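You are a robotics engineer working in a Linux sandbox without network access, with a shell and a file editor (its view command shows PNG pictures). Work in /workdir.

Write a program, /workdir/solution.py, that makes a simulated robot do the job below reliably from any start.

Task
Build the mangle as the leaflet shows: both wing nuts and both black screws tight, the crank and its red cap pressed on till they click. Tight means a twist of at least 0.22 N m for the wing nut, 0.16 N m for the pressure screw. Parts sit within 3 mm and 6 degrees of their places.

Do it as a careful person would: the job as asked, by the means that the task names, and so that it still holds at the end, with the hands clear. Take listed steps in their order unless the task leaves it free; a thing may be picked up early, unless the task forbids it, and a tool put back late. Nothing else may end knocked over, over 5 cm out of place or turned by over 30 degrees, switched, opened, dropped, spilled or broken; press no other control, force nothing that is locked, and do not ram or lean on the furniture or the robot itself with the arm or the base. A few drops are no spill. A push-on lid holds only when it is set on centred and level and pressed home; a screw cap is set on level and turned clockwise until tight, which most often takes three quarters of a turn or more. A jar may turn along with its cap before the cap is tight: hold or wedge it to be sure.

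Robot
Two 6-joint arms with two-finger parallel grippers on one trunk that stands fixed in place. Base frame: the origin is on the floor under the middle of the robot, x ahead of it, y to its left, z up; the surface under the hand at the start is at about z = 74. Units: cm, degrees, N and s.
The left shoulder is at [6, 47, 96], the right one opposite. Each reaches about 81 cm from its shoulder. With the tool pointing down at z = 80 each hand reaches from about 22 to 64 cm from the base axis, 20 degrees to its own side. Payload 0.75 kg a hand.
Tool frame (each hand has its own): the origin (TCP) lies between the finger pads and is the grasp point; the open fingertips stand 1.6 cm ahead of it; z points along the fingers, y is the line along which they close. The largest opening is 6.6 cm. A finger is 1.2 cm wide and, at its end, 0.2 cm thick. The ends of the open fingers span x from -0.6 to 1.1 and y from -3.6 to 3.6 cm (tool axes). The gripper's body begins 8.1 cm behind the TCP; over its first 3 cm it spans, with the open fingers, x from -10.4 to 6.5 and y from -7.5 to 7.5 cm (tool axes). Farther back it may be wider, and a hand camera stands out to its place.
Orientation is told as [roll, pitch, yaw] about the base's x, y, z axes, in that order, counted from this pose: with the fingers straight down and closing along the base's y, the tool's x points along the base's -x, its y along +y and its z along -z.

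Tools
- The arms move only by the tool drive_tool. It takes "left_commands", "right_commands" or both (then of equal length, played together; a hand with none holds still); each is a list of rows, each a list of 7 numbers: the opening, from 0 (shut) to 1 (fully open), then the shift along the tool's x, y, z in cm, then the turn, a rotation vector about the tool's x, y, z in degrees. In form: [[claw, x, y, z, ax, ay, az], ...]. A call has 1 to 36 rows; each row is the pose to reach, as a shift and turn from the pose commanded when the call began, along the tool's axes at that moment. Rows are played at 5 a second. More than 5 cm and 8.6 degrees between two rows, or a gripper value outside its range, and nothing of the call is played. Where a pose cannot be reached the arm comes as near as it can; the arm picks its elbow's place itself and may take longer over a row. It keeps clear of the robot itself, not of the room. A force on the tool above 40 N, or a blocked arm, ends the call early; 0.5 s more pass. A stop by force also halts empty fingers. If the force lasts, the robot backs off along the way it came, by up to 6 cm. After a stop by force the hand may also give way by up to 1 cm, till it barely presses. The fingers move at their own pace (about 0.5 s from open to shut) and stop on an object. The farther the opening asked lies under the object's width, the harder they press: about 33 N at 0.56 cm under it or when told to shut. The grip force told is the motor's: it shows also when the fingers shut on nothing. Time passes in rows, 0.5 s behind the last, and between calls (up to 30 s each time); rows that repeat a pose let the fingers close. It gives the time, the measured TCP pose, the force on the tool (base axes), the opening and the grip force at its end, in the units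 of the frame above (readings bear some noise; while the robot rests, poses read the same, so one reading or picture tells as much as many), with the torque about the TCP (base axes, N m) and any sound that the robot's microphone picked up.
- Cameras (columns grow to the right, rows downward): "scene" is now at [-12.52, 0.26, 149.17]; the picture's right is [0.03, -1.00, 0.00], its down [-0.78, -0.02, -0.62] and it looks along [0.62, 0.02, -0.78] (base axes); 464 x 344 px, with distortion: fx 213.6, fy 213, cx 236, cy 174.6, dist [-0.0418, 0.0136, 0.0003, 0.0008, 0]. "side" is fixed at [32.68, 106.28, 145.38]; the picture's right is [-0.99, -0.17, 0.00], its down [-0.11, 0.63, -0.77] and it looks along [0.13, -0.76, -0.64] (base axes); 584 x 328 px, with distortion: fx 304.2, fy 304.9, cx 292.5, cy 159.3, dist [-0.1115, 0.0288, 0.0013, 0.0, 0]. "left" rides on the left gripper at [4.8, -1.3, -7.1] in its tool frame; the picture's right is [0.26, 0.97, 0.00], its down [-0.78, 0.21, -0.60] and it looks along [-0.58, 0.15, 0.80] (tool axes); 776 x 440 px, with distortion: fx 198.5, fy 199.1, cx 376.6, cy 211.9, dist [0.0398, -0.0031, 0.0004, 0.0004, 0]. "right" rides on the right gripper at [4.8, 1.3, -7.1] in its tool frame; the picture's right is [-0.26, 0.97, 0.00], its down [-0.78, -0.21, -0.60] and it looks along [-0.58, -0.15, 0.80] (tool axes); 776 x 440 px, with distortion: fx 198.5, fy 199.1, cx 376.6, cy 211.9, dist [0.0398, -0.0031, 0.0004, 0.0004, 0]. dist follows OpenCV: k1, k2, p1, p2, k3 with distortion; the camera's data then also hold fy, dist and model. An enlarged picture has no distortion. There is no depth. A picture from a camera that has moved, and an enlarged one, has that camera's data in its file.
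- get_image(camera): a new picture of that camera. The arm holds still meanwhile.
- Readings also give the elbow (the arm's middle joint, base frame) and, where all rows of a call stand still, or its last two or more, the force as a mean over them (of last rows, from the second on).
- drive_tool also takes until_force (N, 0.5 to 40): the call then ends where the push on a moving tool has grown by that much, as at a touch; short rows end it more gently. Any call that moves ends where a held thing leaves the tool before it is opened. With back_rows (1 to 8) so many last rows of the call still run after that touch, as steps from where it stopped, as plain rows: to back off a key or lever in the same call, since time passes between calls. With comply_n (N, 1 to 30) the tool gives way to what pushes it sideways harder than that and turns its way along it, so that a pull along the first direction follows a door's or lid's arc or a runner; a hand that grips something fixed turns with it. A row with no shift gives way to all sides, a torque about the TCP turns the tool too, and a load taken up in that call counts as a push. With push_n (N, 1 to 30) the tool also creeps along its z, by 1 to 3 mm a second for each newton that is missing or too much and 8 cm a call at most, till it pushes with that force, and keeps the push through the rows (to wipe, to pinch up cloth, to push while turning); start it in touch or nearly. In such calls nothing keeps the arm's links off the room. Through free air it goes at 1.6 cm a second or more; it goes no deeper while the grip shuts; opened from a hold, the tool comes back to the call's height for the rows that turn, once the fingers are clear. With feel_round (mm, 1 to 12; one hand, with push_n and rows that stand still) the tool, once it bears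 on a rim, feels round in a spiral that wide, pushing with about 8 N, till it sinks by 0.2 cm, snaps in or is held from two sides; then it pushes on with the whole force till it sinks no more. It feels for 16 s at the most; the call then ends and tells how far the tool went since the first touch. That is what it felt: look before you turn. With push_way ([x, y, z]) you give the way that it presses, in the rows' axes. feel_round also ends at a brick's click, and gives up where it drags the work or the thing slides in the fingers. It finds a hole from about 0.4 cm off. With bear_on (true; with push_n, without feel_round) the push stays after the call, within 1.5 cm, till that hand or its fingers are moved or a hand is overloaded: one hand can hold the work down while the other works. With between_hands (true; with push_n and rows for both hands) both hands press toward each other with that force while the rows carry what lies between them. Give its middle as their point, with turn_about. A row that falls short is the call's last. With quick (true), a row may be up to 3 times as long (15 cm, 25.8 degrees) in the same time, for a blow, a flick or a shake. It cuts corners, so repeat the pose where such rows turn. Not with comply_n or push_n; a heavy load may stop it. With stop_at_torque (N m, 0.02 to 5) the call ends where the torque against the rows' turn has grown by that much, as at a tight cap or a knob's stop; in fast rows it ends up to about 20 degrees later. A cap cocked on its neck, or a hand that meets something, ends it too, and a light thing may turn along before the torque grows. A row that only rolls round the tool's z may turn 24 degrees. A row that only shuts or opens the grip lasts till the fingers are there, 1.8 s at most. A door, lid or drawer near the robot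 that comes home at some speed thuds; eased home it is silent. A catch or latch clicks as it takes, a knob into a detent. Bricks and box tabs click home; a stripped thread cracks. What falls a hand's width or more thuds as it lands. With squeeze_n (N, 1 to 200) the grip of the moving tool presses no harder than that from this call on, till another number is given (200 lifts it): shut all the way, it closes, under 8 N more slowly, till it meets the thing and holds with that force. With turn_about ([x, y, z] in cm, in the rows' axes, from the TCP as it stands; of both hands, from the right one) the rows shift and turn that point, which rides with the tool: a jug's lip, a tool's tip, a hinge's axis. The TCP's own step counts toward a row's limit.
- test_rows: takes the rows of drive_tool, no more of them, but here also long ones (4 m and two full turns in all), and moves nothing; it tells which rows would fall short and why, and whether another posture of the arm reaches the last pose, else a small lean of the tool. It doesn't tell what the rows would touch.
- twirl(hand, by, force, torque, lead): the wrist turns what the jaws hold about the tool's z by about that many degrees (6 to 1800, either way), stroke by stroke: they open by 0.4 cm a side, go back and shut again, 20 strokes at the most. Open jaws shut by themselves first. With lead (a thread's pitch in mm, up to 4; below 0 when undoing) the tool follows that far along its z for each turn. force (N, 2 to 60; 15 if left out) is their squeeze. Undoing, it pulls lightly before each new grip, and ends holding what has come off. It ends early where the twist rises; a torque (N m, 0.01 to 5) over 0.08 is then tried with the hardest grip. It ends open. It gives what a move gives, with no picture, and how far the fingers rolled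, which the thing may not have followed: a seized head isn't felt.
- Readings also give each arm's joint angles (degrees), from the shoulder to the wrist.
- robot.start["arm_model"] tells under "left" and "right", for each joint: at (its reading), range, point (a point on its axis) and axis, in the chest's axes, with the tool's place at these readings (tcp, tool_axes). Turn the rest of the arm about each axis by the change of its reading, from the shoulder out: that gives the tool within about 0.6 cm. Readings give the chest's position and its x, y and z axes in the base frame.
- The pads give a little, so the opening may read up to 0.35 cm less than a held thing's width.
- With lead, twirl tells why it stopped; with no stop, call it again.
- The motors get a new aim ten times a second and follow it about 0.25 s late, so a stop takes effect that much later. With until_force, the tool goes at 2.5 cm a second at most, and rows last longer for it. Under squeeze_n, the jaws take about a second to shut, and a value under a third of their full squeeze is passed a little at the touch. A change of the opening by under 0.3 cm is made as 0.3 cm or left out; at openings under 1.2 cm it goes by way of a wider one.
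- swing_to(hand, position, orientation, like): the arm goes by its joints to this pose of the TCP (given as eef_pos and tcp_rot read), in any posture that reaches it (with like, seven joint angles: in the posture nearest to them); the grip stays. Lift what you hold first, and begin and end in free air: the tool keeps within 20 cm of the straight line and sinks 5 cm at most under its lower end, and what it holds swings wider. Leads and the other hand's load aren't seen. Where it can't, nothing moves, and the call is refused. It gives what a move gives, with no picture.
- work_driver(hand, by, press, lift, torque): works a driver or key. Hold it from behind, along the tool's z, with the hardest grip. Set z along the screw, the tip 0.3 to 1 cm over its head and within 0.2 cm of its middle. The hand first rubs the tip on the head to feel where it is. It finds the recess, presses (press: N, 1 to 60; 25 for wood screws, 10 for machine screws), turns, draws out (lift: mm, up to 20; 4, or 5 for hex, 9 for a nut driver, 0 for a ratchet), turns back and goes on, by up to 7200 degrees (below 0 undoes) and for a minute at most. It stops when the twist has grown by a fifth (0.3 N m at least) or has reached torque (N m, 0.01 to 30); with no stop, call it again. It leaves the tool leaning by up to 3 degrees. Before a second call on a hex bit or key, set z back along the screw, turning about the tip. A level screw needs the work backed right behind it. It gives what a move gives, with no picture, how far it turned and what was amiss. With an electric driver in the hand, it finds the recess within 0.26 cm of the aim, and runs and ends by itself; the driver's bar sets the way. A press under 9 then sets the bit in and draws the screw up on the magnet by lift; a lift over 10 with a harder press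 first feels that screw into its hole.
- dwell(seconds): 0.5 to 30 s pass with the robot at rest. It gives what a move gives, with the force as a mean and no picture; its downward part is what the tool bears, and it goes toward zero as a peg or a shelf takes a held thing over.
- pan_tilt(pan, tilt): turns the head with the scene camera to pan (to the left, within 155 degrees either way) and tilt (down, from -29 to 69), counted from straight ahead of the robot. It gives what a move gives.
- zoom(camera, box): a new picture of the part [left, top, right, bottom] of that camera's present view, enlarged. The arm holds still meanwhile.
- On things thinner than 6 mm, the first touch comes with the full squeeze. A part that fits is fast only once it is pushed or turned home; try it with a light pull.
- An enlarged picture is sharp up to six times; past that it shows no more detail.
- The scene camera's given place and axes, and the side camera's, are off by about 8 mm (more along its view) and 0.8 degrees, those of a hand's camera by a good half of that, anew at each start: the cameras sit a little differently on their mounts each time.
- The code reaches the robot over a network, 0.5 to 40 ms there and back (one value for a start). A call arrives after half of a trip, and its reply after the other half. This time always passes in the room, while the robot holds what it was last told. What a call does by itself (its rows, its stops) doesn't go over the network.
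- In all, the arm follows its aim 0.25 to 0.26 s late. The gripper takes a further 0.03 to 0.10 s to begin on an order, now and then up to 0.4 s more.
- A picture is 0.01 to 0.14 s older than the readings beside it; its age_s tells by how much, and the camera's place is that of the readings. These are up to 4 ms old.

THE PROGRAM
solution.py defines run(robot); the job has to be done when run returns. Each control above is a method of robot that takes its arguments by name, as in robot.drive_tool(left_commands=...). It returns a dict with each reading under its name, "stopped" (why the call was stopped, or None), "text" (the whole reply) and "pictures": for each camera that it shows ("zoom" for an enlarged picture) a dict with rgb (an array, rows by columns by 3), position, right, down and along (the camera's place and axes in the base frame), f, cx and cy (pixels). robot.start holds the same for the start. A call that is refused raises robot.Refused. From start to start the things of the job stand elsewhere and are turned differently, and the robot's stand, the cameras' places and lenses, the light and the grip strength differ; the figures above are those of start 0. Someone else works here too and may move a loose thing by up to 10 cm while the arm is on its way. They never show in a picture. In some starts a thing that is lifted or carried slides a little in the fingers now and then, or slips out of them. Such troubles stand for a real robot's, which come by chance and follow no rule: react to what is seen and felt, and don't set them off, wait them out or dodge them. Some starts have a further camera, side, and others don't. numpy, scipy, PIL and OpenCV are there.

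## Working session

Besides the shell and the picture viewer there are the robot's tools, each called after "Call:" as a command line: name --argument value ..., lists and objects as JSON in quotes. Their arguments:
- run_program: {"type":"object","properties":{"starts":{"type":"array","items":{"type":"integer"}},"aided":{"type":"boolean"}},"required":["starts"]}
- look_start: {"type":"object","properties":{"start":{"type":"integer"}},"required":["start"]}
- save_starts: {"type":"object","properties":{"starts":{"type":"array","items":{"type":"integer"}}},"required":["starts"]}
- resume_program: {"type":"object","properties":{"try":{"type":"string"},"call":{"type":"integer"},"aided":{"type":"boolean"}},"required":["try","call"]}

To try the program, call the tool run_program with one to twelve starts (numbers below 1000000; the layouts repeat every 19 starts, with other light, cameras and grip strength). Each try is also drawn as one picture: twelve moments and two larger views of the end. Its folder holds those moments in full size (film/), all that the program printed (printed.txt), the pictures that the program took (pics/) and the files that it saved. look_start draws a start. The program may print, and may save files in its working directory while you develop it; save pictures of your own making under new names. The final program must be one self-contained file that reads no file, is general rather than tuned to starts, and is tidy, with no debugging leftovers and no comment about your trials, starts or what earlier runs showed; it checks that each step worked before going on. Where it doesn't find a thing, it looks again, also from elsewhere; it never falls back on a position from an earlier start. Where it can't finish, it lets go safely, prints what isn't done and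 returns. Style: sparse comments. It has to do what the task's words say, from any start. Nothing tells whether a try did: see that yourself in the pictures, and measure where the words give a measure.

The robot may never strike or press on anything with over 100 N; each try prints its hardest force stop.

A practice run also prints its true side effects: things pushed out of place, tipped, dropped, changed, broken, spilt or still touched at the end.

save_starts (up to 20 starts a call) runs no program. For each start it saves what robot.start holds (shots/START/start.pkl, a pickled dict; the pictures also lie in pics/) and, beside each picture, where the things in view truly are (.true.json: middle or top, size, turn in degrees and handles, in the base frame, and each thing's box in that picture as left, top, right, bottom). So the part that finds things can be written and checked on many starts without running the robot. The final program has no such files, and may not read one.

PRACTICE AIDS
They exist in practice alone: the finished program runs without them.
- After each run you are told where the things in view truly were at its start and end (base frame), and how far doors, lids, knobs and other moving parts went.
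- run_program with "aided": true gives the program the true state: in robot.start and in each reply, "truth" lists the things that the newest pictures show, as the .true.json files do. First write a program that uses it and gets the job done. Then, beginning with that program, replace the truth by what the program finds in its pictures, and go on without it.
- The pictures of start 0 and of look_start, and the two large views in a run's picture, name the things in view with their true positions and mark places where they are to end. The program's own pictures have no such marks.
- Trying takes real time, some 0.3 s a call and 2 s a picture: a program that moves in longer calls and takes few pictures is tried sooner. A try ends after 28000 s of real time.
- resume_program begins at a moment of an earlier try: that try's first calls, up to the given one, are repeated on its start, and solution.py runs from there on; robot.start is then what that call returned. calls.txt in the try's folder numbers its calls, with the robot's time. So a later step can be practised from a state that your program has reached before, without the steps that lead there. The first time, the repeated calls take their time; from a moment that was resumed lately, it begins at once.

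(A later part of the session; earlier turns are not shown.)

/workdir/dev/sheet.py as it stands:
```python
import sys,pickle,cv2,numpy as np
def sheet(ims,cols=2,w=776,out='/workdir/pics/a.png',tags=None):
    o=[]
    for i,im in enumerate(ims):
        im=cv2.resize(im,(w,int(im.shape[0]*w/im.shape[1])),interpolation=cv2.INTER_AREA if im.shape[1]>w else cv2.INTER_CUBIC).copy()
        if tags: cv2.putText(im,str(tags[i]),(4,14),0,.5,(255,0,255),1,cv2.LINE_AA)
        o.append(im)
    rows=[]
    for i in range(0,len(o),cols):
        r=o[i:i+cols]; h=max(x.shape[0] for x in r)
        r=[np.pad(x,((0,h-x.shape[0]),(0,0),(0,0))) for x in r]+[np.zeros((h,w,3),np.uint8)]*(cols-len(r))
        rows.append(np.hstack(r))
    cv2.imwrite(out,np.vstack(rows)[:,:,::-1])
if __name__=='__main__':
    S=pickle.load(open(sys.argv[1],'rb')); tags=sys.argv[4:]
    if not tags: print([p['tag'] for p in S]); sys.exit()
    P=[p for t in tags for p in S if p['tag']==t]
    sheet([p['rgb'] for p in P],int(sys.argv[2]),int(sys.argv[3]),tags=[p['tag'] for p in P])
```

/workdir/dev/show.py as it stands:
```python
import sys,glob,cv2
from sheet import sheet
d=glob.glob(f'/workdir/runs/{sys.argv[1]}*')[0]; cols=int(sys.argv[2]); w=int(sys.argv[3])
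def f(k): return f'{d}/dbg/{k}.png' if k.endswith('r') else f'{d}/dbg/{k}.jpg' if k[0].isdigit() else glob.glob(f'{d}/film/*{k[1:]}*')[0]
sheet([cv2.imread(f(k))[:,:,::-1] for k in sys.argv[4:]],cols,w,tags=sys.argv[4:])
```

```bash
cd /workdir/dev; cat arm.py; cat hands.py
```

```text
from world import *

# ---------------------------------------------------------------- an arm

OPEN = 6.6
STIFFNESS = np.array([1.3, 8.0, 3.3, 1.1, 1.15, 0.3])  # N m for each degree


def upright(x, y, z, yaw=0.0, lean=0.0):
    """A tool pose with the fingers down, leaning back over the camera's side."""
    return pose((x, y, z), rot((0, 0, yaw)) @ rot((0, -lean, 0)) @ DOWN)


def raised(T, height, up=EZ):
    return pose(height * up) @ T


class Arm:
    """Moves one arm to true poses: it allows for the errors of its joints and for their sag and friction."""
    sigmas = np.array([0.4, 0.4, 0.5, 1.5, 2.0, 1.7, 0.8, 0.8, 0.8, 0.3, 0.3, 0.3])

    def __init__(self, robot, side, world):
        self.robot, self.side, self.world = robot, side, world
        self.chain = Chain(robot.start, side)
        self.errors, self.doubt = np.zeros(12), np.diag(self.sigmas ** 2)
        self.fix = np.eye(4)
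        self.bias, self.drift, self.stiction = np.zeros(6), np.zeros(6), np.ones(6)
        self.read(robot.start)
        self.command, self.adrift = self.chain.forward(self.q), True
        self.claw = 1.0
        self.lens = View(robot.start['pictures'][side])
        self.told_mount = inv(read_pose(robot.start, side)) @ self.lens.told
        self.mount, self.tint = self.told_mount, None

    def read(self, reply):
        self.reply = reply
        self.q = np.array(reply[self.side + '_joint angles'])[[0, 1, 3, 4, 5, 6]]
        exact = self.chain.inverse(read_pose(reply, self.side), self.q)
        if exact is not None and np.abs(exact - self.q).max() < 8:
            self.q = exact
        self.opening = reply[self.side + '_opening']
        self.force = np.array(reply[self.side + '_ft_force'])
        self.moment = np.array(reply[self.side + '_moment'])
        return reply

    # kinematics

    def footing(self):
        return pose(self.chain.base) @ twist(self.errors[6:]) @ pose(-self.chain.base)

    def forward(self, q):
        return self.footing() @ self.chain.forward(q + self.errors[:6])

    def rates(self, q):
        q = q + self.errors[:6]
        T = self.chain.forward(q)
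        return np.c_[carry(pose(R=T[:3, :3].T)) @ self.chain.jacobian(q), carry(inv(T) @ pose(self.chain.base))]

    @property
    def T(self):
        return self.fix @ self.forward(self.q)

    def solve(self, T, near=None, slack=0.6, fixed=False):
        T = inv(self.fix @ self.footing() if fixed else self.footing()) @ T
        q = self.chain.inverse(T, None if near is None else near + self.errors[:6], slack)
        return None if q is None else q - self.errors[:6]

    def spare(self, T):
        """How much farther the wrist could reach."""
        return self.chain.upper + self.chain.fore - np.linalg.norm(apply(T, (0, 0, -self.chain.hand)) - self.chain.base)

    # clearance

    def load(self):
        return [(t.kind, inv(self.T) @ t.T) for t in self.world.things if t.carried_by(self)]

    def room(self, T, cloud, opening, load=()):
        """The clearance of the gripper's body, of the fingers and of the load at a tool pose."""
        near = cloud[((cloud - apply(T, (0, 0, -4))) ** 2).sum(1) < 24 ** 2]
        local = apply(inv(T), np.vstack([near, T[:3, 3] + 40]))
        corners = apply(T, np.vstack([BODY.vertices, (0, 0, TIP)]))
        body = min(BODY.distance(local).min(), corners[:-1, 2].min() - TABLE, (corners - DECK[2])[:, ::2].max(1).min())
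        beside = np.c_[local[:, 0], np.abs(local[:, 1]) - opening / 2, local[:, 2]]
        beside = beside[(np.abs(beside - (0, 1, -3.5)) < (7, 6, 9.5)).all(1)]
        tips = FINGERS[0].distance(beside).min() if len(beside) else 4.0
        ends = np.vstack([FINGERS[0].solids[0] + (0, opening / 2, 0), FINGERS[1].solids[0] - (0, opening / 2, 0)])
        tips = min(tips, apply(T, ends)[:, 2].min() - TABLE + 0.4)
        held = 9.0
        for kind, seat in load:
            p = apply(inv(seat), local)
            held = min(held, np.maximum(kind.low - p, p - kind.high).max(1).min(),
                       apply(T @ seat, kind.cloud)[:, 2].min() - TABLE)
        return np.array([body, tips, held])

    def between(self, a, b, step=4.0, swing=7.0):
        n = max(1, math.ceil(np.abs(b - a).max() / swing))
        while True:
            qs = [a + (b - a) * i / n for i in range(n + 1)]
            poses = [self.chain.forward(q) for q in qs]
            worst = max(max(d / step, w / swing) for d, w in map(gap, poses, poses[1:]))
            if worst <= 1:
                return qs[1:]
            n = math.ceil(n * worst)

    def hoisted(self, q, height, draw=0.0):
        """Joint angles with the wrist raised to a height and drawn in as far as that needs."""
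        T = self.chain.forward(q)
        w = apply(T, (0, 0, -self.chain.hand)) - self.chain.base
        z = max(w[2], height - self.chain.base[2])
        r = math.hypot(*w[:2])
        scale = max(min(r - draw, math.sqrt(max(59.5 ** 2 - z * z, 400))), min(r, 20)) / r
        return self.chain.inverse(pose(w * (scale, scale, 0) + (0, 0, z) - w) @ T, q)

    def route(self, goal, opening):
        cloud, load = self.world.cloud(arm=self), self.load()

        def room(q):
            return self.room(self.forward(q), cloud, opening, load)

        ends = [(self.forward(q)[:3, 3], room(q)) for q in (self.q, goal)]

        def free(q):
            p = self.forward(q)[:3, 3]
            need = np.min([np.minimum(r - 0.2 + 0.15 * np.linalg.norm(p - at), 2.0) for at, r in ends], axis=0)
            return (room(q) >= need).all()

        def check(stops):
            if any(q is None for q in stops):
                return None
            path = [q for a, b in zip([self.q] + stops, stops + [goal]) if np.abs(a - b).max() > 0.05
                    for q in self.between(a, b)] or [goal]
            halves = [(a + b) / 2 for a, b in zip([self.q] + path, path)]
            return path if all(free(q) for q in path[:-1] + halves) else None

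        tries = [[]] + [[self.hoisted(self.q, z, draw), self.hoisted(goal, z, draw)]
                        for draw in (0, 6) for z in range(102, 140, 4)]
        rng = np.random.default_rng(0)
        for _ in range(60):
            tries.append([self.hoisted(q + rng.normal(0, [6, 0, 0, 0, 8, 10]), rng.uniform(104, 135), rng.uniform(0, 18))
                          for q in (self.q, goal)])
        for stops in tries:
            path = check(stops)
            if path:
                return path
        raise Trouble(f'no free way for the {self.side} arm')

    # motion

    def band(self, q):
        """The middle and the half width of the range in which a joint may rest off its command."""
        points, axes, T = self.chain.frames(q)
        weight = 2.5 * (points[2] - points[1]) + 1.5 * (points[3] - points[2]) + 10 * T[:3, 2]
        g = np.cross(weight, -EZ) @ axes[1] / 30
        hand = np.cross(T[:3, 2], -EZ) @ axes.T
        middle = np.array([0, 0.08 + 0.3 * g, 0.7, 0.4 * hand[3], 0.4 * hand[4], -0.05])
        half = np.array([0.22, 0.33 + 0.125 * abs(g), 0.63, 0.2, 0.25, 0.42])
        return middle + self.bias + self.drift, half * self.stiction

    def send(self, poses, claws=None, **options):
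        """Plays commanded poses; after a stop, the command is taken to be where the arm has got to."""
        claws = [self.claw] * len(poses) if claws is None else claws
        rows, last = [], self.command
        for T, claw in zip(poses, claws):
            d, w = gap(last, T)
            rolls = d < 1e-3 and angle(last[:3, 2], T[:3, 2]) < 0.01
            n = max(1, math.ceil(max(d / 4.9, w / (23.5 if rolls else 8.5))))
            rows += [(claw, blend(last, T, (i + 1) / n)) for i in range(n)]
            last = T
        for i in range(0, len(rows), 36):
            part, back = rows[i:i + 36], inv(self.command)
            steps = [[float(v) for v in (claw, *untwist(back @ T))] for claw, T in part]
            reply = self.read(self.robot.drive_tool(**{self.side + '_commands': steps}, **options))
            self.claw = part[-1][0]
            if reply['stopped']:
                line = [blend(a, b, s) for a, b in zip([self.command] + [T for _, T in part], [T for _, T in part])
                        for s in np.linspace(0, 1, 9)]
                here = self.chain.forward(self.q - self.band(self.q)[0])
                self.command, self.adrift = min(line, key=lambda T: np.dot(gap(T, here), (1, 0.1))), True
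                if 'now the measured one' in reply['stopped']:
                    self.command = read_pose(reply, self.side)
                if 'left the tool' in reply['stopped']:
                    raise Lost
                if 'passed its limit' in reply['stopped'] or 'blocked' in reply['stopped']:
                    raise Bump
                return reply
            self.command = part[-1][1]
            if 'out of reach' in reply['text']:
                self.command, self.adrift = self.chain.forward(self.q - self.band(self.q)[0]), True
                self.resync()
                raise Bump
        return reply

    def follow(self, path, learn=True, **options):
        """Takes the joints along a path, each led by as much as it lags."""
        aim = self.chain.inverse(self.command, self.q)
        lag = self.q - aim if aim is not None else self.band(self.q)[0]
        length = gap(self.chain.forward(self.q), self.chain.forward(path[-1]))[0] + 0.1 * np.abs(path[-1] - self.q).max()
        self.drift *= math.exp(-length / 4)
        poses, way, last = [], np.zeros(6), self.q
        for q in path:
            middle, half = self.band(q)
            moves = np.abs(q - last) > 0.04
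            way = np.where(moves, np.sign(q - last), way)
            lag = np.where(way != 0, middle - way * half, np.clip(lag, middle - 1.3 * half, middle + 1.3 * half))
            last = np.where(moves, q, last)
            poses.append(self.chain.forward(q - lag))
        reply = self.send(poses, **options)
        if learn and not reply['stopped']:
            miss = np.clip(np.where(way != 0, self.q - path[-1], 0), -0.8, 0.8)
            self.drift += 0.8 * miss
            if length > 3:
                self.bias += 0.1 * miss
                self.stiction = np.clip(self.stiction - 0.06 * way * miss / half * self.stiction, 0.4, 2.0)
        return reply

    def resync(self):
        """Tells the robot the command afresh."""
        q = self.chain.inverse(self.command, self.q)
        if q is not None:
            self.swing(q)

    def swing(self, q):
        T = self.chain.forward(q)
        angles = Rotation.from_matrix(T[:3, :3] @ DOWN).as_euler('xyz', degrees=True)
        try:
            self.read(self.robot.swing_to(hand=self.side, position=T[:3, 3].tolist(), orientation=angles.tolist(),
                                          like=np.insert(q, 2, 0).tolist()))
            self.command, self.adrift = T, False
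        except self.robot.Refused:
            pass

    def travel(self, T, opening=None, slack=0.6):
        """Goes to a pose by a free way."""
        goal = self.solve(T, slack=slack)
        if goal is None:
            raise Trouble(f'out of the {self.side} arm\'s reach')
        path = self.route(goal, max(self.opening, opening or 0))
        self.fix = np.eye(4)
        if opening is not None:
            self.claw = opening / OPEN
        before = path[-2] if len(path) > 1 else self.q
        if self.follow(path[:-1] + [0.3 * before + 0.7 * goal, goal])['stopped']:
            raise Bump
        if self.adrift:
            self.resync()

    def line(self, T, step=2.0, learn=True, **options):
        """Goes straight to a pose."""
        start = self.T
        d, w = gap(start, T)
        n = max(1, math.ceil(max(d / step, w / 6)))
        return self.trace([blend(start, T, (i + 1) / n) for i in range(n)], learn, **options)

    def trace(self, poses, learn=True, **options):
        path = [self.q]
        for T in poses:
            path.append(self.solve(T, path[-1], 0.15, True))
            if path[-1] is None:
                raise Trouble(f'out of the {self.side} arm\'s reach')
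        return self.follow(path[1:], learn, **options)

    def relax(self):
        """Brings the command to where the arm is, so that it presses on nothing."""
        self.send([self.chain.forward(self.q - self.band(self.q)[0])])

    def push(self, T, way, force):
        """Leads the joints past a pose, at which the tool is held up, by as much as gives a force."""
        q = self.solve(T, self.q, 0.0, True)
        if q is None:
            raise Trouble(f'out of the {self.side} arm\'s reach')
        J, (middle, half) = self.chain.jacobian(q), self.band(q)
        lead = np.degrees(force * way @ J[:3]) / 100 / STIFFNESS
        lead += half * np.tanh(2 * np.linalg.solve(J, np.r_[way, 0, 0, 0])) * min(force / 4, 1)
        most = 6.8 / np.linalg.norm(J[:3, 0])
        lead[0] = np.clip(lead[0], -most, most)
        goal = self.chain.forward(q - middle + lead)
        return self.send([blend(self.command, goal, s) for s in (0.35, 0.7, 1, 1, 1)])

    def miss(self, T, points, up=EZ):
        """How far points of the tool are off a pose; the way along which it is to go counts less."""
        off = apply(T, points) - apply(self.T, points)
        return np.linalg.norm(off - 0.55 * np.outer(off @ up, up), axis=-1).max()

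    def settle(self, T, tolerance=0.07, points=((0, 0, TIP),), tries=5, up=EZ):
        """Creeps to a pose until the given points of the tool are within a tolerance."""
        self.misses = []  #DBG
        for n in range(tries):
            self.misses.append(round(float(self.miss(T, points, up)), 2))  #DBG
            if self.miss(T, points, up) < tolerance * (1 + 0.25 * n) and gap(self.T, T)[1] < 1.0:
                return
            self.line(T)
        self.misses.append(round(float(self.miss(T, points, up)), 2))  #DBG

    def rub(self, a, b, turns=3):
        """Rubs round the commanded pose in a widening spiral with the half axes a and b."""
        middle = self.command
        s = np.arange(1, 8 * turns + 1) / 8
        steps = (0.4 + 0.6 * s / turns)[:, None] * (np.outer(np.cos(2 * np.pi * s), a) + np.outer(np.sin(2 * np.pi * s), b))
        return self.send([pose(step) @ middle for step in steps] + [pose(-0.4 * a) @ middle, middle])

    def roll(self, degrees, **options):
        """Turns the last joint alone, clockwise as seen from behind the hand."""
        return self.send([self.command @ turn(0, 0, degrees * s) for s in (0.5, 1)], **options)

    def grip(self, opening, squeeze=None):
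        self.claw = min(opening / OPEN, 1.0)
        return self.send([self.command], **({} if squeeze is None else {'squeeze_n': squeeze}))

    # the hand's camera

    def look(self, point=None, half=0.0):
        """A picture from the hand, enlarged round a point if that gains anything."""
        window = None
        if point is not None:
            p = apply(inv(self.T @ self.mount), point)
            ball = p + half * np.array([unit(np.cross(p, (math.cos(a), math.sin(a), 0))) for a in np.arange(8) * np.pi / 4])
< truncated lines 317-538 >
        return sight

    def recall(self, arm):
        """Takes the arm's true pose from its sighting of the frame in the most similar posture."""
        frame = self.world.frame
        known = [(q, X) for rig, q, X, _, _, mark in self.world.sightings if rig is arm and mark is frame.mark]
        q, X = min(known, key=lambda k: np.abs(k[0] - arm.q).max(), default=(arm.q + 99, None))
        if np.abs(q - arm.q).max() < 25:
            arm.fix = frame.T @ inv(arm.forward(q) @ X)

    def inspect(self, arm, thing, play=(0.15, 0.15, 0.3, 2.0, 2.0, 1.5)):
        """Finds how a thing sits in the frame. False if it is not to be seen there."""
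        self.locate(arm)
        sight = self.sight_of(arm, thing, 1.0)
        A = carry(pose(R=(inv(thing.T) @ self.world.frame.T)[:3, :3]))
        fit = self.world.track(sight, thing, np.linalg.inv(A @ np.diag(play) ** 2 @ A.T), 0.4)
        seat = inv(thing.host.T) @ arm.T @ sight.lens @ fit.T
        self.log(f'inspect {thing.name} {fit.score:.2f} n {fit.count} off {(seat - thing.seat)[:3, 3]} {rotvec(seat @ inv(thing.seat))}', sight, [thing], fit)  #DBG
        if fit.score > 0.3:
            thing.seat = seat
        return fit.score > 0.3

    def adopt(self, sight, thing, fit):
        """Takes a fit as a thing's place on the table, and as the arm's true pose hereabouts."""
        seen = sight.camera @ fit.T
        if not thing.kind.period:
            spin = turn(0, 0, yaw_of(inv(seen) @ thing.T))
            fit.T, seen = fit.T @ spin, seen @ spin
        d, w = gap(thing.T, levelled(seen, thing.T))
        if thing.mark is None or d > 0.35 or w * thing.kind.size > 15 or not self.world.sighted(thing.mark):
            thing.lay(levelled(seen, thing.T))
        self.world.note(sight, thing, fit)
        self.world.calibrate(1)
        if isinstance(sight.rig, Arm):
            sight.rig.fix = thing.T @ inv(sight.camera @ fit.T)

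    def rate(self, arm, T, cloud, opening, load=(), hover=6.0, slack=1.0):
        """How good a pose is to go down to: None if it is out of reach or too close to other things."""
        if arm.spare(T) < slack:
            return None
        qs = [arm.solve(P, slack=slack) for P in (T, backed(T, hover))]
        if any(q is None or abs(q[4]) < 12 for q in qs):
            return None
        room = np.min([arm.room(backed(T, d), cloud, opening, load) for d in (0, hover / 2, hover)], axis=0)
        if room[0] < 0.5 or room[1] < 0.2:
            return None
        return (min(room[0], 2.5) + 2 * min(room[1], 1.0) + 0.5 * min(arm.spare(T), 4) - angle(T[:3, 2], -EZ) / 15
                - (abs(qs[0][5]) / 110) ** 2)

    def options(self, arm, thing, candidates, place=None, first=False):
        """The grasps that can be made on a thing, the best first, each with the opening to come with."""
        cloud = self.world.cloud(self.world.parts_of(thing) if thing.name != 'block' else [thing])
        found = []
        for G in candidates:
            for extra in (1.8, 0.9):
                opening = min(span(thing.name, G) + extra, OPEN)
                value = self.rate(arm, (thing.T if place is None else place) @ G, cloud, opening)
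                if value is not None:
                    found.append((value + extra, G, opening))
            if found and first:
                break
        return sorted(found, key=lambda f: -f[0])

    def take(self, arm, thing, G, opening):
        """Grips a thing and lifts it a little. False if it has to be planned anew."""
        self.use(arm)
        width, squeeze = span(thing.name, G), HOLDS[thing.name][0]
        planned = thing.T @ G
        heights = [h for h in ((10, 8, 6) if thing.kind.size > 5 else (6,)) if arm.solve(backed(planned, h)) is not None]
        arm.travel(backed(planned, heights[0]), max(opening, 4.6))
        if not (self.inspect if thing.within(self.world.frame) else self.spot)(arm, thing):
            raise Lost
        T = thing.T @ G
        if gap(T, planned)[0] > 1.5 or self.rate(arm, T, self.world.cloud([thing]), opening, slack=0.4) is None:
            return False
        arm.claw = opening / OPEN
        clear = min(TIP - apply(inv(G), thing.shape.vertices)[:, 2].min(), 2.0) + 0.5
        arm.line(backed(T, clear))
        arm.settle(backed(T, clear), 0.15, tries=2)
        arm.line(backed(T, 0.3), 0.6)
        arm.settle(T, 0.08, tries=3)
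        before = inv(arm.T) @ thing.T
        arm.grip(0, squeeze)
        self.log(f'take {thing.name} {arm.side} miss {np.round(untwist(inv(T) @ arm.T), 2)} opening {arm.opening} settle {arm.misses}')  #DBG
        if not width - 0.45 < arm.opening < width + 0.45 or arm.opening < 0.08:
            arm.grip(opening)
            arm.line(backed(T, 6))
            return False
        seat = inv(G)
        seat[[0, 2], 3] += (apply(before, G[:3, 3]))[[0, 2]]
        thing.attach(arm, seat)
        arm.line(self.above(arm, arm.T, 4.0))
        return True

    def above(self, arm, T, height):
        """A pose straight above another, or drawn in toward the shoulder where the reach ends."""
        inward = unit((arm.chain.base - T[:3, 3]) * (1, 1, 0))
        poses = (pose(inward * d + height * EZ) @ T for d in np.arange(0, 6, 0.5))
        return next((P for P in poses if arm.solve(P, slack=0.4, fixed=True) is not None), T)

    def free_map(self, points):
        """A function that gives the distance of places on the table from some points and from the edge."""
        low, size = np.array([10, -70]), np.array([320, 720])
        taken = np.ones(size, bool)
        cells = np.round((points[:, :2] - low) * 4).astype(int)
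        taken[tuple(cells[((cells >= 0) & (cells < size)).all(1)].T)] = False
        grid = np.moveaxis(np.mgrid[:size[0], :size[1]], 0, 2).reshape(-1, 2) / 4 + low
        free = np.minimum(ndimage.distance_transform_edt(taken) / 4, self.world.inland(grid).reshape(size) + 0.7)
        return lambda p: free[tuple(np.moveaxis(np.clip(np.round((p[..., :2] - low) * 4).astype(int), 0, size - 1), -1, 0))]

    def fitter(self, thing):
        """The arm that puts a thing in."""
        return self.right if thing.name in ('crank', 'cap') else self.left

    def free_places(self, thing, avoid=None, leftward=0.0, rest=0):
        """Poses on the table where a thing would lie clear of all others, and how handy they are for its fitter."""
        kind, cloud = thing.kind, self.world.cloud(self.world.parts_of(thing))
        free = self.free_map(cloud if avoid is None else np.vstack([cloud, avoid]))
        tall = cloud[cloud[:, 2] > TABLE + 8]
        grid = np.mgrid[22:64:1.5, -36:96:1.5].reshape(2, -1).T
        spare = 60.0 - np.linalg.norm(grid - self.fitter(thing).chain.base[:2], axis=1)
        apart = cKDTree(tall[:, :2]).query(grid)[0]
        merit = (0.6 * np.minimum(spare - 0.3 * kind.size, 3.5) + 0.4 * np.minimum(apart, 11) + leftward * np.minimum(grid[:, 1], 70)
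                 - 0.02 * np.linalg.norm(grid - thing.T[:2, 3], axis=1) - 0.2 * np.maximum(spare - 32, 0))
        poses, merits = [], []
        for yaw in range(0, 360, 30 if kind.size < 6 else 15):
            lying = turn(0, 0, yaw) @ kind.rests[rest]
            outline = apply(lying, kind.cloud)[:, :2]
            outline = outline[np.unique(np.round(outline / 0.8), axis=0, return_index=True)[1]]
            room = free(grid[:, None] + outline).min(1)
            poses.append(np.tile(lying, ((room > 1.8).sum(), 1, 1)))
            poses[-1][:, :2, 3] = grid[room > 1.8]
            merits.append((merit + 0.7 * np.minimum(room, 4))[room > 1.8])
        return np.vstack(poses), np.concatenate(merits)

    def plan_shift(self, thing, places, merits, usable=None):
        """Chooses an arm, a grasp and a place for a thing: a usable one, or else one from which its fitter can go on."""
        cloud = self.world.cloud(self.world.parts_of(thing))
        every = [(value, arm, G, opening) for arm in (self.left, self.right) for lean in LEANS
                 for value, G, opening in self.options(arm, thing, shifting_grasps(thing.name, thing.T, lean))[:5]]
        values = np.full((len(every) + 1, len(places)), -np.inf)
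        for row, (value, arm, G, _) in zip(values, every):
            wrists = (places @ G @ (0, 0, -arm.chain.hand, 1))[:, :3]
            spare = arm.chain.upper + arm.chain.fore - np.linalg.norm(wrists - arm.chain.base, axis=1)
            aim = np.einsum('ij,ij->i', (places @ G)[:, :2, 0], places[:, :2, 3] - arm.chain.base[:2]) / (81 - spare)
            up = places[:, 2] @ G
            fair = (spare > 1.3) & (np.abs(up[:, 1]) < 0.15) & (up[:, 2] < -0.6)
            row[fair] = (0.6 * value + merits + 0.4 * np.minimum(spare, 4) - 0.5 * aim)[fair]
        tests = [lambda place: True] if usable is None else [usable, lambda place: self.can_shift(thing, [self.fitter(thing)], place)]
        for test in tests:
            left = values.copy()
            for _ in range(200):
                i, j = np.unravel_index(left.argmax(), left.shape)
                if np.isinf(left[i, j]):
                    break
                _, arm, G, opening = every[i]
                alike = np.abs(places[:, :2, 3] - places[j, :2, 3]).max(1) < 2
                if thing.kind.period:
                    alike &= np.abs(places[:, :2, 0] @ places[j, :2, 0]) > 0.99
                if not test(places[j]):
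                    left[:, alike] = -np.inf
                elif self.rate(arm, places[j] @ G, cloud, opening, hover=4.0) is not None:
                    return arm, G, opening, places[j]
                left[i, alike & (places[:, :2, 0] @ places[j, :2, 0] > 0.99)] = -np.inf
        raise Trouble(f'no way to move the {thing.name}')

    def can_shift(self, thing, arms=None, place=None):
        T = thing.T if place is None else place
        return any(self.options(arm, thing, shifting_grasps(thing.name, T, lean), T, True)
                   for lean in LEANS for arm in arms or (self.left, self.right))

    def set_down(self, arm, thing, place, opening):
        """Sets a held thing on the table."""
        arm.travel(self.above(arm, place @ inv(thing.seat), 3.5))
        self.holds(arm, thing)
        T = place @ inv(thing.seat)
        arm.line(raised(T, 0.7))
        arm.line(raised(T, -0.1), 0.3)
        arm.settle(raised(T, -0.1), 0.2, tries=1)
        seen = thing.T
        arm.grip(opening)
        thing.lay(levelled(seen, place))
        arm.line(backed(arm.T, 4.0))
        return True

    def holds(self, arm, thing, sight=None):
        """Checks that a thing is still in the hand, and finds how it sits there."""
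        if arm.opening < max(span(thing.name, inv(thing.seat)) - 0.6, 0.08):
            raise Lost
        sight = sight or self.sight_of(arm, thing, 1.0)
        A = carry(inv(thing.seat))
        loose, tight = (np.linalg.inv(A @ np.diag(s) ** 2 @ A.T) for s in ([0.25, 0.04, 0.2, 1.0, 4.0, 1.0],
                                                                         [0.04, 0.03, 0.04, 0.4, 0.6, 0.4]))
        fit, slid = self.world.track(sight, thing, tight, 0.1), self.world.track(sight, thing, loose, 0.35)
        self.log(f'holds {thing.name} {fit.score:.2f} {untwist(sight.lens @ fit.T @ inv(thing.seat))} {slid.score:.2f} {untwist(sight.lens @ slid.T @ inv(thing.seat))}', sight, [thing], slid if slid.score > fit.score + 0.06 else fit)  #DBG
        if slid.score > fit.score + 0.06:
            fit = slid
        if fit.score > 0.25:
            thing.seat = sight.lens @ fit.T

    def back_off(self):
        """Draws the working hand back after a stop."""
        arm = self.busy or self.left
        self.log('back off')  #DBG
        with suppress(Bump, Lost, Trouble):
            if not arm.load() and arm.opening < 4:
                arm.grip(arm.opening + 1.0)
            straight = not arm.load() and arm.solve(backed(arm.T, 3), slack=0.4) is not None
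            arm.line(backed(arm.T, 3) if straight else self.above(arm, arm.T, 3))

    def persist(self, thing, action, what):
        """Repeats an action till it works, and looks for the thing whenever it is lost."""
        for _ in range(6):
            try:
                if action():
                    return
            except Bump:
                self.back_off()
            except Lost as lost:
                self.recover(lost.args[0] if lost.args else thing)
        raise Trouble(f'could not {what} the {thing.name}')

    def shift_thing(self, thing, places, usable=None):
        """Moves a thing to another place on the table."""
        def action():
            arm, G, opening, place = self.plan_shift(thing, *places(), usable)
            self.log(f'shift {thing.name} by {arm.side} to {np.round(place[:2, 3])} {yaw_of(place):.0f} lean {angle(G[:3, 2], -EZ):.0f}')  #DBG
            return self.take(arm, thing, G, opening) and self.set_down(arm, thing, place, opening)
        self.persist(thing, action, 'move')

    def bring(self, thing, wanted):
        """Shifts a thing till its fitter can take it with one of the wanted grasps; gives those it can."""
        for _ in range(4):
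            found = self.options(self.fitter(thing), thing, wanted)
            if found:
                return found
            self.shift_thing(thing, lambda: self.free_places(thing),
                             lambda place: self.options(self.fitter(thing), thing, wanted, place, True))
        raise Trouble(f'the {thing.name} could not be brought within reach')

    def recover(self, thing):
        """Looks for a thing that has left the hand or its place: nearby, then all over the table."""
        world, arm = self.world, self.busy or self.left
        thing.lay(flat(*thing.T[:2, 3], thing.kind.rests[0][2, 3], yaw_of(thing.T)))
        last = thing.T[:3, 3]
        self.log(f'recover {thing.name} near {last}')  #DBG
        if arm.opening < OPEN - 0.5:
            arm.grip(min(arm.opening + 1.0, OPEN))
        for look, roll in enumerate((0, 90, 0, -90, 45)):
            if look == 2 and world.search(self.overview(), thing, np.array([48.0, 22.0]), (26, 72)) < 0.3:
                continue
            place = thing.T[:3, 3] if look == 2 else last
            arm = min((self.left, self.right), key=lambda a: np.linalg.norm(place - a.chain.base) - 15 * (a is arm))
            self.face(arm, place, 16 + thing.kind.size + 2 * look, 15, roll)
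            score = world.search(arm.look(place, 12 + thing.kind.size), thing, place, 14)
            self.log(f'search {thing.name} {score:.2f} {thing.T[:3, 3]} {thing.T[2, :3]}')  #DBG
            if score > 0.3:
                sight = self.sight_of(arm, thing, 2.5)
                score = world.search(sight, thing, apply(thing.T, thing.shape.middle), 1.5)
                self.log(f'search {thing.name} {score:.2f} {thing.T[:3, 3]} {thing.T[2, :3]}', sight, [thing])  #DBG
                if score > 0.37:
                    return
        raise Trouble(f'lost the {thing.name}')
```

```bash
cd /workdir/dev; python show.py 046 3 520 7 8 9 10 15 17 ; sed -n '/\[91[3-8]/,+8p' ../runs/046*/texts.txt | head -80
```

```text
(no output)
```

```bash
cd /workdir/dev; sed -n 315,335p arm.py; sed -n 1,208p hands.py
```

```text
            p = apply(inv(self.T @ self.mount), point)
            ball = p + half * np.array([unit(np.cross(p, (math.cos(a), math.sin(a), 0))) for a in np.arange(8) * np.pi / 4])
            uv, size = self.lens.project(ball), np.array([self.lens.w, self.lens.h])
            zoom = min(5.0, *size / np.ptp(uv, axis=0))
            if zoom > 1.3 and p[2] > 1:
                low = np.clip((uv.min(0) + uv.max(0) - size / zoom) / 2, 0, size - size / zoom)
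                window = [int(v) for v in (*low, *(low + size / zoom))]
        if window is None:
            picture = self.robot.get_image(camera=self.side)['pictures'][self.side]
        else:
            picture = self.robot.zoom(camera=self.side, box=window)['pictures']['zoom']
        view = View(picture, self.tint)
        q = self.chain.inverse(view.told @ inv(self.told_mount), self.q)
        self.creep = None if q is None else q - self.q  #DBG
        if q is not None and 0.03 < np.abs(q - self.q).max() < 3:
            self.q = q
        return Sight(view, self, self.q, self.mount, fingers(inv(self.mount), self.opening))
from arm import *

# ---------------------------------------------------------------- finding, taking and setting down

ROUND = [(0, 0, yaw) for yaw in range(0, 360, 20)]
ACROSS_X, ACROSS_Y = [(0, 0, 90), (0, 0, -90)], [(0, 0, 0), (0, 0, 180)]

# squeeze, height of the fingertips, and the places and bearings of the grasps
HOLDS = {
    'pan': (40, 0.6, [(0, y, yaw) for yaw in (0, 180) for y in (-4.85, 4.85)]),
    'brass bearing': (20, 0.9, ACROSS_X),
    'red bearing': (20, 1.1, ACROSS_X),
    'drive roller': (40, -1.0, ACROSS_Y),
    'blue roller': (40, -1.0, ACROSS_Y),
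    'spring': (15, 1.3, ROUND),
    'button': (20, 0.55, ROUND),
    'top bar': (40, 0.3, ACROSS_Y),
    'wing nut': (25, 0.3, ACROSS_Y),
    'screw': (25, KNOB_Z + 0.05, [(0, 0, yaw) for yaw in range(0, 360, 60)]),
    'block': (40, 1.4, ACROSS_Y),
    'board': (40, 0.15, [(0, 1.1, 0), (0, 1.1, 180)]),
    'crank': (40, 0.35, [(0, 0, 180)]),
    'cap': (30, 0.4, ROUND),
}
FLANGES = [(k * 0.985, 0, yaw) for k in (1, -1) for yaw in (0, 180)]
MORE_HOLDS = {
    'pan': [(x, k * 4.85, yaw) for x in (-4, 4) for k in (1, -1) for yaw in (0, 180)]
    + [(k * 8.35, 0, yaw) for k in (1, -1) for yaw in (90, -90)],
    'brass bearing': FLANGES, 'red bearing': FLANGES, 'wing nut': [(0, 0, yaw) for yaw in (25, -25, 155, -155, 90, -90)],
    'crank': [(0, 0, 0)],
}
LEANS = (0, 12, 24, 35, 45, -12, -24, -35, -45)
FITTING_LEANS = {'pan': (15,), 'drive roller': (15,), 'blue roller': (15,), 'crank': (-20, -30), 'cap': (-20, -30, 35, 45)}
IN_SLOTS = ('brass bearing', 'red bearing', 'spring', 'button')


def span(name, G):
    """How wide a thing is between the pads."""
    return {'pan': 0.3, 'top bar': 2.6, 'screw': 3.15}.get(name) or np.ptp(KINDS[name].shape.vertices @ G[:3, 1])


def grasp(x, y, tip, yaw, lean=0.0, pad=PAD_X):
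    """The tool's pose, in a thing's frame, with the fingertips at a height."""
    return upright(x, y, tip + 0.6, yaw, lean) @ shift(-pad, 0, 0.6 - TIP)


def grasps(name):
    """The grasps for fitting a thing."""
    _, tip, places = HOLDS[name]
    leans = (0, 12, 24) if name in IN_SLOTS else FITTING_LEANS.get(name, (0,))
    found = [grasp(x, y, tip + 0.004 * abs(lean) * (tip < 1.5 and KINDS[name].size < 6), yaw, lean,
                   0.0 if name in ('wing nut', 'screw') else PAD_X) for lean in leans for x, y, yaw in places]
    return [turn(roll, 0, 0) @ G for roll in (0, 12, -12, 24, -24, 34, -34) for G in found] if 'roller' in name else found


def shifting_grasps(name, T, lean):
    """The grasps on a thing, however it lies, that lean so far from the vertical."""
    _, tip, places = HOLDS[name]
    found = []
    for x, y, yaw in places + MORE_HOLDS.get(name, []):
        P = upright(x, y, tip + 0.6, yaw)
        up = (T @ P)[2]
        if abs(up[1]) < 0.15:
            P = P @ turn(0, math.degrees(math.atan2(-up[0], -up[2])) - lean, 0)
            found.append(pose(T[2, :3] * (0.004 * abs(lean) + max(TABLE + 0.85 - up[3], 0))) @ P @ shift(-PAD_X, 0, 0.6 - TIP))
    return found


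def backed(T, distance):
    return T @ shift(0, 0, -distance)


class Hands:
    def __init__(self, robot):
        self.robot, self.world = robot, World()
        self.left, self.right = (Arm(robot, side, self.world) for side in ('left', 'right'))
        self.busy, self.scene_tint = None, None

    def use(self, arm):
        """Gives one arm the room above the table."""
        if self.busy not in (None, arm):
            self.stand_aside(self.busy)
        self.busy = arm

    def stand_aside(self, arm, far=False):
        k = 1 if arm is self.left else -1
        arm.travel(upright(15, k * 78, 108, k * 70) if far else upright(35, k * 43, 104))
        self.busy = None

    def overview(self):
        """The whole table as the scene camera sees it, with both arms out of its way."""
        for arm in sorted((self.left, self.right), key=lambda a: a is not self.busy):
            self.stand_aside(arm, far=True)
        self.robot.pan_tilt(pan=14, tilt=52)
        whole = View(self.robot.get_image(camera='scene')['pictures']['scene'])
        tiles = []
        for near, far in ((21, 50), (45, 78)):
            for y in range(-38, 90, 30):
                uv = whole.project(apply(inv(whole.told), box(near, far, y - 18, y + 18, TABLE, TABLE + 2)))
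                window = np.r_[np.maximum(uv.min(0), 0), np.minimum(uv.max(0), (whole.w, whole.h))]
                if (window[2:] - window[:2]).min() > 25:
                    tiles.append(View(self.robot.zoom(camera='scene', box=[int(v) for v in window])['pictures']['zoom']))
        if self.scene_tint is None:
            self.scene_tint = table_tint(whole, whole.told)
        view = View(stitch(whole, tiles), self.scene_tint)
        return Sight(view, self.world.head, whole.told, inv(whole.told) @ view.told)

    def survey(self):
        world, whole = self.world, self.overview()
        world.outline_table(whole)
        world.take_stock(whole, LARGE)
        if not world.all('frame'):
            raise Trouble('the frame is not to be seen')
        world.calibrate()
        world.outline_leaflet(whole)
        world.take_stock(whole, SMALL)
        world.calibrate()
        self.log('survey', whole, world.things)  #DBG
        middle = apply(world.frame.T, (0, 0, 6))
        small = np.mean([t.T[:3, 3] for t in world.things if t.kind.size < 6] or [middle], axis=0)
        for arm, aims in ((self.right, (0.6 * middle + 0.4 * small, small, 0.3 * middle + 0.7 * small)),
                          (self.left, (middle + (0, 12, 0), middle, middle))):
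            best = 0.0
            for aim, roll, lean in zip(aims, (0, 70, -70), (35, 15, 45)):
                self.face(arm, aim, 30, lean, roll)
                sight = arm.look()
                fit = find_mount(sight.view, inv(arm.told_mount), arm.opening)
                if fit.score > best:
                    best, arm.mount = fit.score, inv(fit.T)
                if arm.tint is None:
                    arm.tint = table_tint(sight.view, sight.camera)
                sight.view.balance(arm.tint)
                sight.lens, sight.screens = arm.mount, fingers(inv(arm.mount), arm.opening)
                self.register(sight, world.things)
                world.take_stock(sight, middle=aim, half=22)
                self.log(f'calibrate {arm.side} mount {fit.score:.2f} {np.round(arm.errors, 1)}', sight, world.things)  #DBG
        world.outline_table(whole)
        world.outline_leaflet(whole)

    def face(self, arm, point, distance, lean=30, roll=0, swing=0, opening=OPEN):
        """Points the hand's camera at a place, from as near to the asked side as the arm can."""
        self.use(arm)
        bearing = math.degrees(math.atan2(*(point - arm.chain.base)[1::-1])) + swing
        cloud = self.world.cloud(arm=arm)
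        for more, farther in ((m, f) for f in (0, 6, 12, 20) for m in (0, 10, 20, 30)):
            T = upright(*point, bearing, min(lean + more, 60)) @ turn(0, 0, roll) @ shift(-2.5, 0, 7 - distance - farther)
            if arm.solve(T, slack=2) is not None and arm.room(T, cloud, opening, arm.load()).min() > 3:
                return arm.travel(T, opening)
        raise Trouble('no place to look from')

    def register(self, sight, things):
        """Fits the things on the table that are well in view, the largest first, and learns from them."""
        for thing in sorted((t for t in things if t.mark and t.name != 'rack'), key=lambda t: -len(t.kind.cloud)):
            X = inv(sight.camera) @ thing.T
            if X[2, 3] < 3 or sight.view.f[0] * thing.kind.size / np.linalg.norm(X[:3, 3]) < 11:
                continue
            prior = self.world.leeway(sight, X, 0.25, 1.5)
            radius = 3 * math.sqrt(np.linalg.inv(prior).diagonal()[:3].max())
            if radius > 0.5 * thing.kind.size + 0.6:
                continue
            fit = self.world.track(sight, thing, prior, radius)
            if fit.score > 0.33 and fit.count > 60:
                self.world.note(sight, thing, fit)
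                if radius > 1.5:
                    self.world.calibrate()
        self.world.calibrate()

    def sight_of(self, arm, thing, margin):
        return arm.look(apply(thing.T, thing.shape.middle), 0.5 * np.linalg.norm(thing.kind.high - thing.kind.low) + margin)

    def spot(self, arm, thing, reach=1.6, turned=None):
        """Finds a thing on the table exactly, from where the hand is. False if it is not near its place."""
        kind = thing.kind
        sight = self.sight_of(arm, thing, reach + 1)
        step = 12 if kind.size < 6 else 4
        count = round((turned or step) / step)
        yaws, rest = step * np.arange(-count, count + 1), pose(thing.T[2, 3] * EZ, thing.T[:3, :3])
        own = [t for t in self.world.things if t is thing or t.within(thing) and thing.name != 'frame']
        score, fit = self.world.find(sight, kind, apply(thing.T, thing.shape.middle), reach, own, yaws, rest)
        if score < 0.3:
            self.log(f'spot weak {score:.2f}')  #DBG
            fit = self.world.polish(sight, kind, thing.T, self.world.screens(sight, own))
        self.log(f'spot {thing.name} {score:.2f} edges {fit.score:.2f}', sight, [thing], fit)  #DBG
        if score < 0.45 and (fit.score < 0.4 or fit.count < 60):
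            return False
        self.adopt(sight, thing, fit)
        return True

    def locate(self, arm, guesses=()):
        """Finds the frame exactly from where the hand is, at its known place or near one of some guesses."""
        world, frame, sight = self.world, self.world.frame, arm.look()
        tries = []
        for mark in [frame.mark] + [Mark(F) for F in guesses]:
            frame.mark = mark
            X = inv(sight.camera) @ frame.T
            prior = world.leeway(sight, X, 0.5, 2.0) if guesses else 2 * world.leeway(sight, X, 0.12, 0.4)
            tries.append((world.track(sight, frame, prior, 0.8 if guesses else 0.4), mark))
        fit, frame.mark = max(tries, key=lambda t: t[0].score)
        before = arm.T  #DBG
        if fit.score > 0.4 and fit.count > 300:
            self.adopt(sight, frame, fit)
        elif guesses or fit.score < 0.3 and fit.count > 300:
            self.log(f'locate failed {fit.score:.2f} n {fit.count}', sight, [frame], fit)  #DBG
            raise Lost(frame)
        else:
            self.recall(arm)
        self.log(f'locate {fit.score:.2f} n {fit.count} fix {untwist(inv(before) @ arm.T)}', sight, [frame], fit)  #DBG
        return sight
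```

View /workdir/pics/a.png

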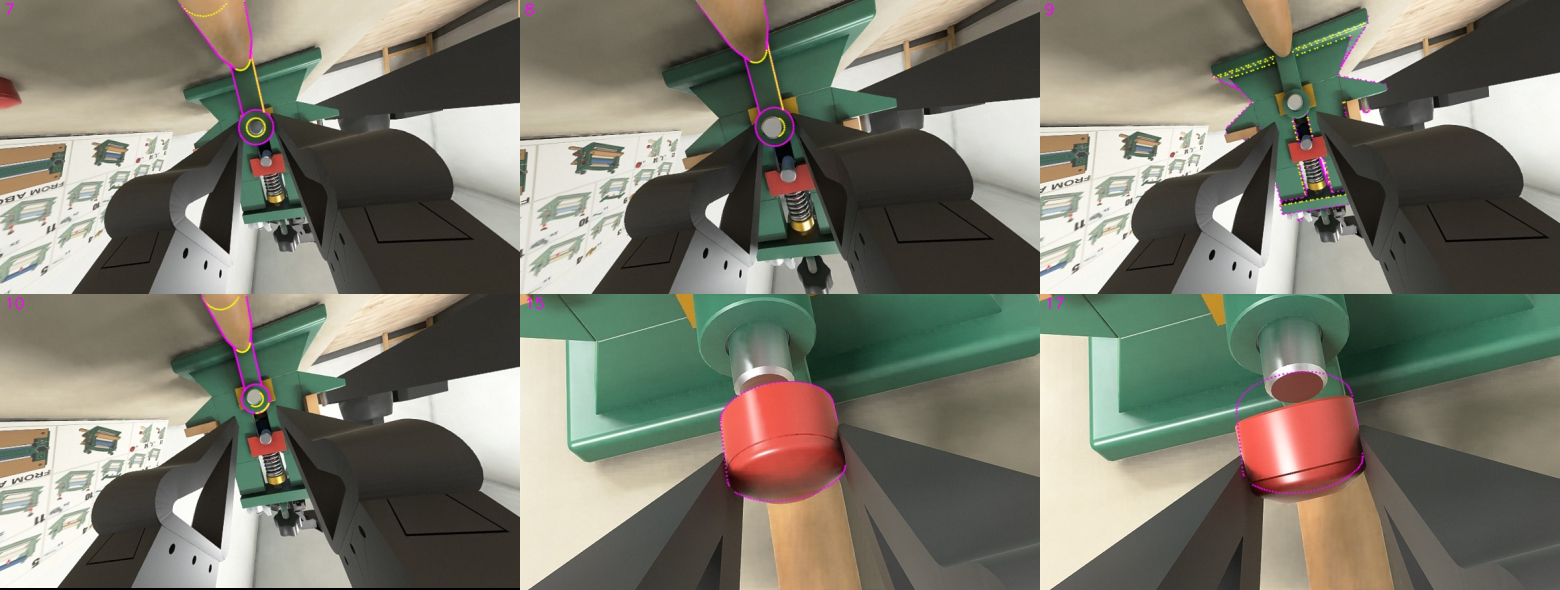

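```bash
cd /workdir/dev; ls ../runs/046*/; grep -i -c sound ../runs/*/texts.txt | tail -30; grep -ih -E "sound|thud|click|hear" ../runs/*/texts.txt | sort | uniq -c | sort -rn | head; head -c 1500 ../runs/046*/texts.txt; cat harness.py drive.py
```

```text
calls.txt
dbg
film
film.png
log.txt
pics
printed.txt
solution.py
state_put_cap.pkl
state_put_crank.pkl
texts.txt
../runs/029_start0/texts.txt:0
../runs/032_start0/texts.txt:0
../runs/033_start0/texts.txt:0
../runs/034_start0/texts.txt:0
../runs/035_start0/texts.txt:0
../runs/036_start0/texts.txt:0
../runs/037_start0/texts.txt:0
../runs/038_start0/texts.txt:0
../runs/039_start0/texts.txt:0
../runs/040_start0/texts.txt:0
../runs/041_start0/texts.txt:0
../runs/042_start0/texts.txt:0
../runs/043_start0/texts.txt:0
../runs/044_start0/texts.txt:0
../runs/045_start0/texts.txt:0
../runs/046_start0/texts.txt:0
      2 heard: snap
      1 #914 drive_tool {} keys=['stopped', 'text', 'time', "right joints allow a turn about the tool's z of", 'chest position', 'chest axes', 'head pan, tilt', 'heard', 'truth', 'pictures']
      1 #911 drive_tool {} keys=['stopped', 'text', 'time', "right joints allow a turn about the tool's z of", 'chest position', 'chest axes', 'head pan, tilt', 'heard', 'truth', 'pictures']
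#874 drive_tool {} keys=['stopped', 'text', 'time', "left joints allow a turn about the tool's z of", 'chest position', 'chest axes', 'head pan, tilt', 'truth', 'pictures']
time: 1245.9
left_eef_pos: [34.84, 42.98, 103.94]
left_tcp_rot: [1.0, -0.8, 0.0]
left_ft_force: [-1.9, -0.1, -1.6]
left_moment: [0.03, 0.04, 0.0]
left_opening: 6.56
left_finger_force: 0.0
left_joint angles: [8.7, -13.0, 0.0, 108.1, -1.1, 84.3, 8.7]
left_elbow: [5.0, 47.1, 126.6]
right_eef_pos: [34.62, -43.21, 104.16]
right_tcp_rot: [0.9, 0.3, -2.3]
right_ft_force: [0.6, -0.4, -0.1]
right_moment: [-0.01, -0.02, 0.06]
right_opening: 3.64
right_finger_force: 0.0
right_joint angles: [6.9, -13.1, 0.0, 107.7, 1.0, 85.5, 9.0]
right_elbow: [4.99, -47.11, 126.6]
left joints allow a turn about the tool's z of: [180.0, -160.0]
chest position: [0.01, -0.0, 96.0]
chest axes: [[1.0, 0.0, 0.0], [0.0, 1.0, 0.0], [0.0, 0.0, 1.0]]
head pan, tilt: [13.9, 51.9]
#875 drive_tool {} keys=['stopped', 'text', 'time', "right joints allow a turn about the tool's z of", 'chest position', 'chest axes', 'head pan, tilt', 'truth', 'pictures']
time: 1248.5
left_eef_pos: [34.91, 42.98, 103.97]
left_tcp_rot: [1.0, -0.9, 0.0]
left_ft_force: [-1.8, 0.2, -0.5]
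left_moment: [0.03, 0.0, -0.02]
left_opening: 6.56
left_finger_force: 0.2
left_joint angles: [8.7, -13.0, 0.0, 108.0, -1.1, 84.3, 8.7]
left_elbow: [5.1, 47.1, 126.6]
right_eef_pos: [33.08, -22.11, 82.13]
right_tcp_rot: [0.6, 0.8, -10.9]
right_ft_force: [-0.1, -0.1, 1.8]
right_moment: [0# development harness: counts calls, saves states for resume_program, saves debug pictures
import pickle,sys,json,os,traceback
from pfit import draw
from geo import *
np.set_printoptions(precision=2,suppress=True,linewidth=200)
class Proxy:
    def __init__(s,r,n=0): s._r=r; s.n=n; s.start=r.start; s.Refused=r.Refused; s.t=r.start['time']
    def __getattr__(s,k):
        if k.startswith('_'): raise AttributeError(k)
        f=getattr(s._r,k)
        def call(**kw):
            s.n+=1; r=f(**kw); s.t=r.get('time',s.t)
            if r.get('stopped') or 'sound' in r: LOG.write(f"  [{s.n}] {k} stopped={r.get('stopped')} sound={r.get('sound')}\n"); LOG.flush()
            with open('texts.txt','a') as o: o.write(f"#{s.n} {k} { {a:b for a,b in kw.items() if 'commands' not in a} } keys={[a for a in r if not a.startswith(('left_','right_'))]}\n{r.get('text')}\n")
            return r
        return call
    def __getstate__(s): return {'n':s.n}
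    def __setstate__(s,d): s.__dict__.update(d)
LOG=None; K=[0]
def log(self,text,sight=None,things=(),fit=None):
    tag=''
    if sight is not None:
        K[0]+=1; tag=f' <{K[0]}>'; back=inv(sight.camera); items=[]
        for t in things:
            X=fit.T if fit is not None and t is things[0] else back@t.T
            items.append((t.shape,X,self.world.screens(sight,[t,*t.merged])))
        cv2.imwrite(f'dbg/{K[0]}.jpg',draw(sight.view,items,False)[:,:,::-1],[1,92])
        cv2.imwrite(f'dbg/{K[0]}r.png',sight.view.rgb[:,:,::-1])
    LOG.write(f'[{self.robot.n} {self.robot.t:.0f}s] {text}{tag}\n'); LOG.flush()
class P(pickle.Pickler):
    def persistent_id(s,o):
        from shapes import KINDS
        for k,v in KINDS.items():
            if o is v: return ('kind',k)
            if o is v.shape: return ('shape',k)
class U(pickle.Unpickler):
    def persistent_load(s,p):
        from shapes import KINDS
        return KINDS[p[1]] if p[0]=='kind' else KINDS[p[1]].shape
def save(job,name):
    for a in (job.left,job.right):
        a.reply={k:v for k,v in a.reply.items() if k!='pictures'}
        for k in ('smooth','chroma','light','rgb'): a.lens.__dict__.pop(k,None)
    P(open(f'state_{name}.pkl','wb')).dump(job); log(job,f'=== saved {name} at call {job.robot.n}')
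def load(f): return U(open(f,'rb')).load()
def begin(robot,cls,state=None):
    global LOG
    LOG=open('log.txt','w'); os.makedirs('dbg',exist_ok=True); cls.log=log; cls.save=save
    if state:
        job=load(state)
        for t in job.world.things:
            t.__dict__.setdefault('merged',[])
            if t.name=='screw' and t.host is not None and getattr(t.host,'name','')=='block': t.seat[2,3]=0.6
        job.robot.__init__(robot,job.robot.n)
        for a in (job.left,job.right): a.read(robot.start)
        return job
    return cls(Proxy(robot))

def guard(f):
    def run(robot):
        t0=time.time()
        try: f(robot)
        except Exception:
            tb=traceback.format_exc(); LOG.write(tb); LOG.flush(); print(tb[-120:])
        print('real',round(time.time()-t0))
    return run
# usage: drive.py [RUN STATE] -> writes a development solution.py; prints the call to resume at
import sys,re,glob
STEPS='survey prepare put_pan walk_frame put_brass put_rollers put_red put_springs put_buttons put_bar put_nuts put_screws put_boards put_crank put_cap'.split()
state=None; steps=STEPS
a=sys.argv[1:]
until=[x[1:] for x in a if x[0]==':']; a=[x for x in a if x[0]!=':']
if a:
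    d=glob.glob(f'/workdir/runs/{a[0]}*')[0]; state=f'{d}/state_{a[1]}.pkl'; steps=STEPS[STEPS.index(a[1])+1:]
    print(d.split('/')[-1],re.search(f'saved {a[1]} at call (\\d+)',open(d+'/log.txt').read())[1])
if until: steps=steps[:steps.index(until[0])+1]
open('/workdir/solution.py','w').write(f'''import sys; sys.path.insert(0,'/workdir/dev')
from job import *
import harness
@harness.guard
def run(robot):
    J=harness.begin(robot,Job,{state!r})
    for step in {steps!r}:
        if hasattr(J,step): getattr(J,step)(); J.save(step)
''')
```

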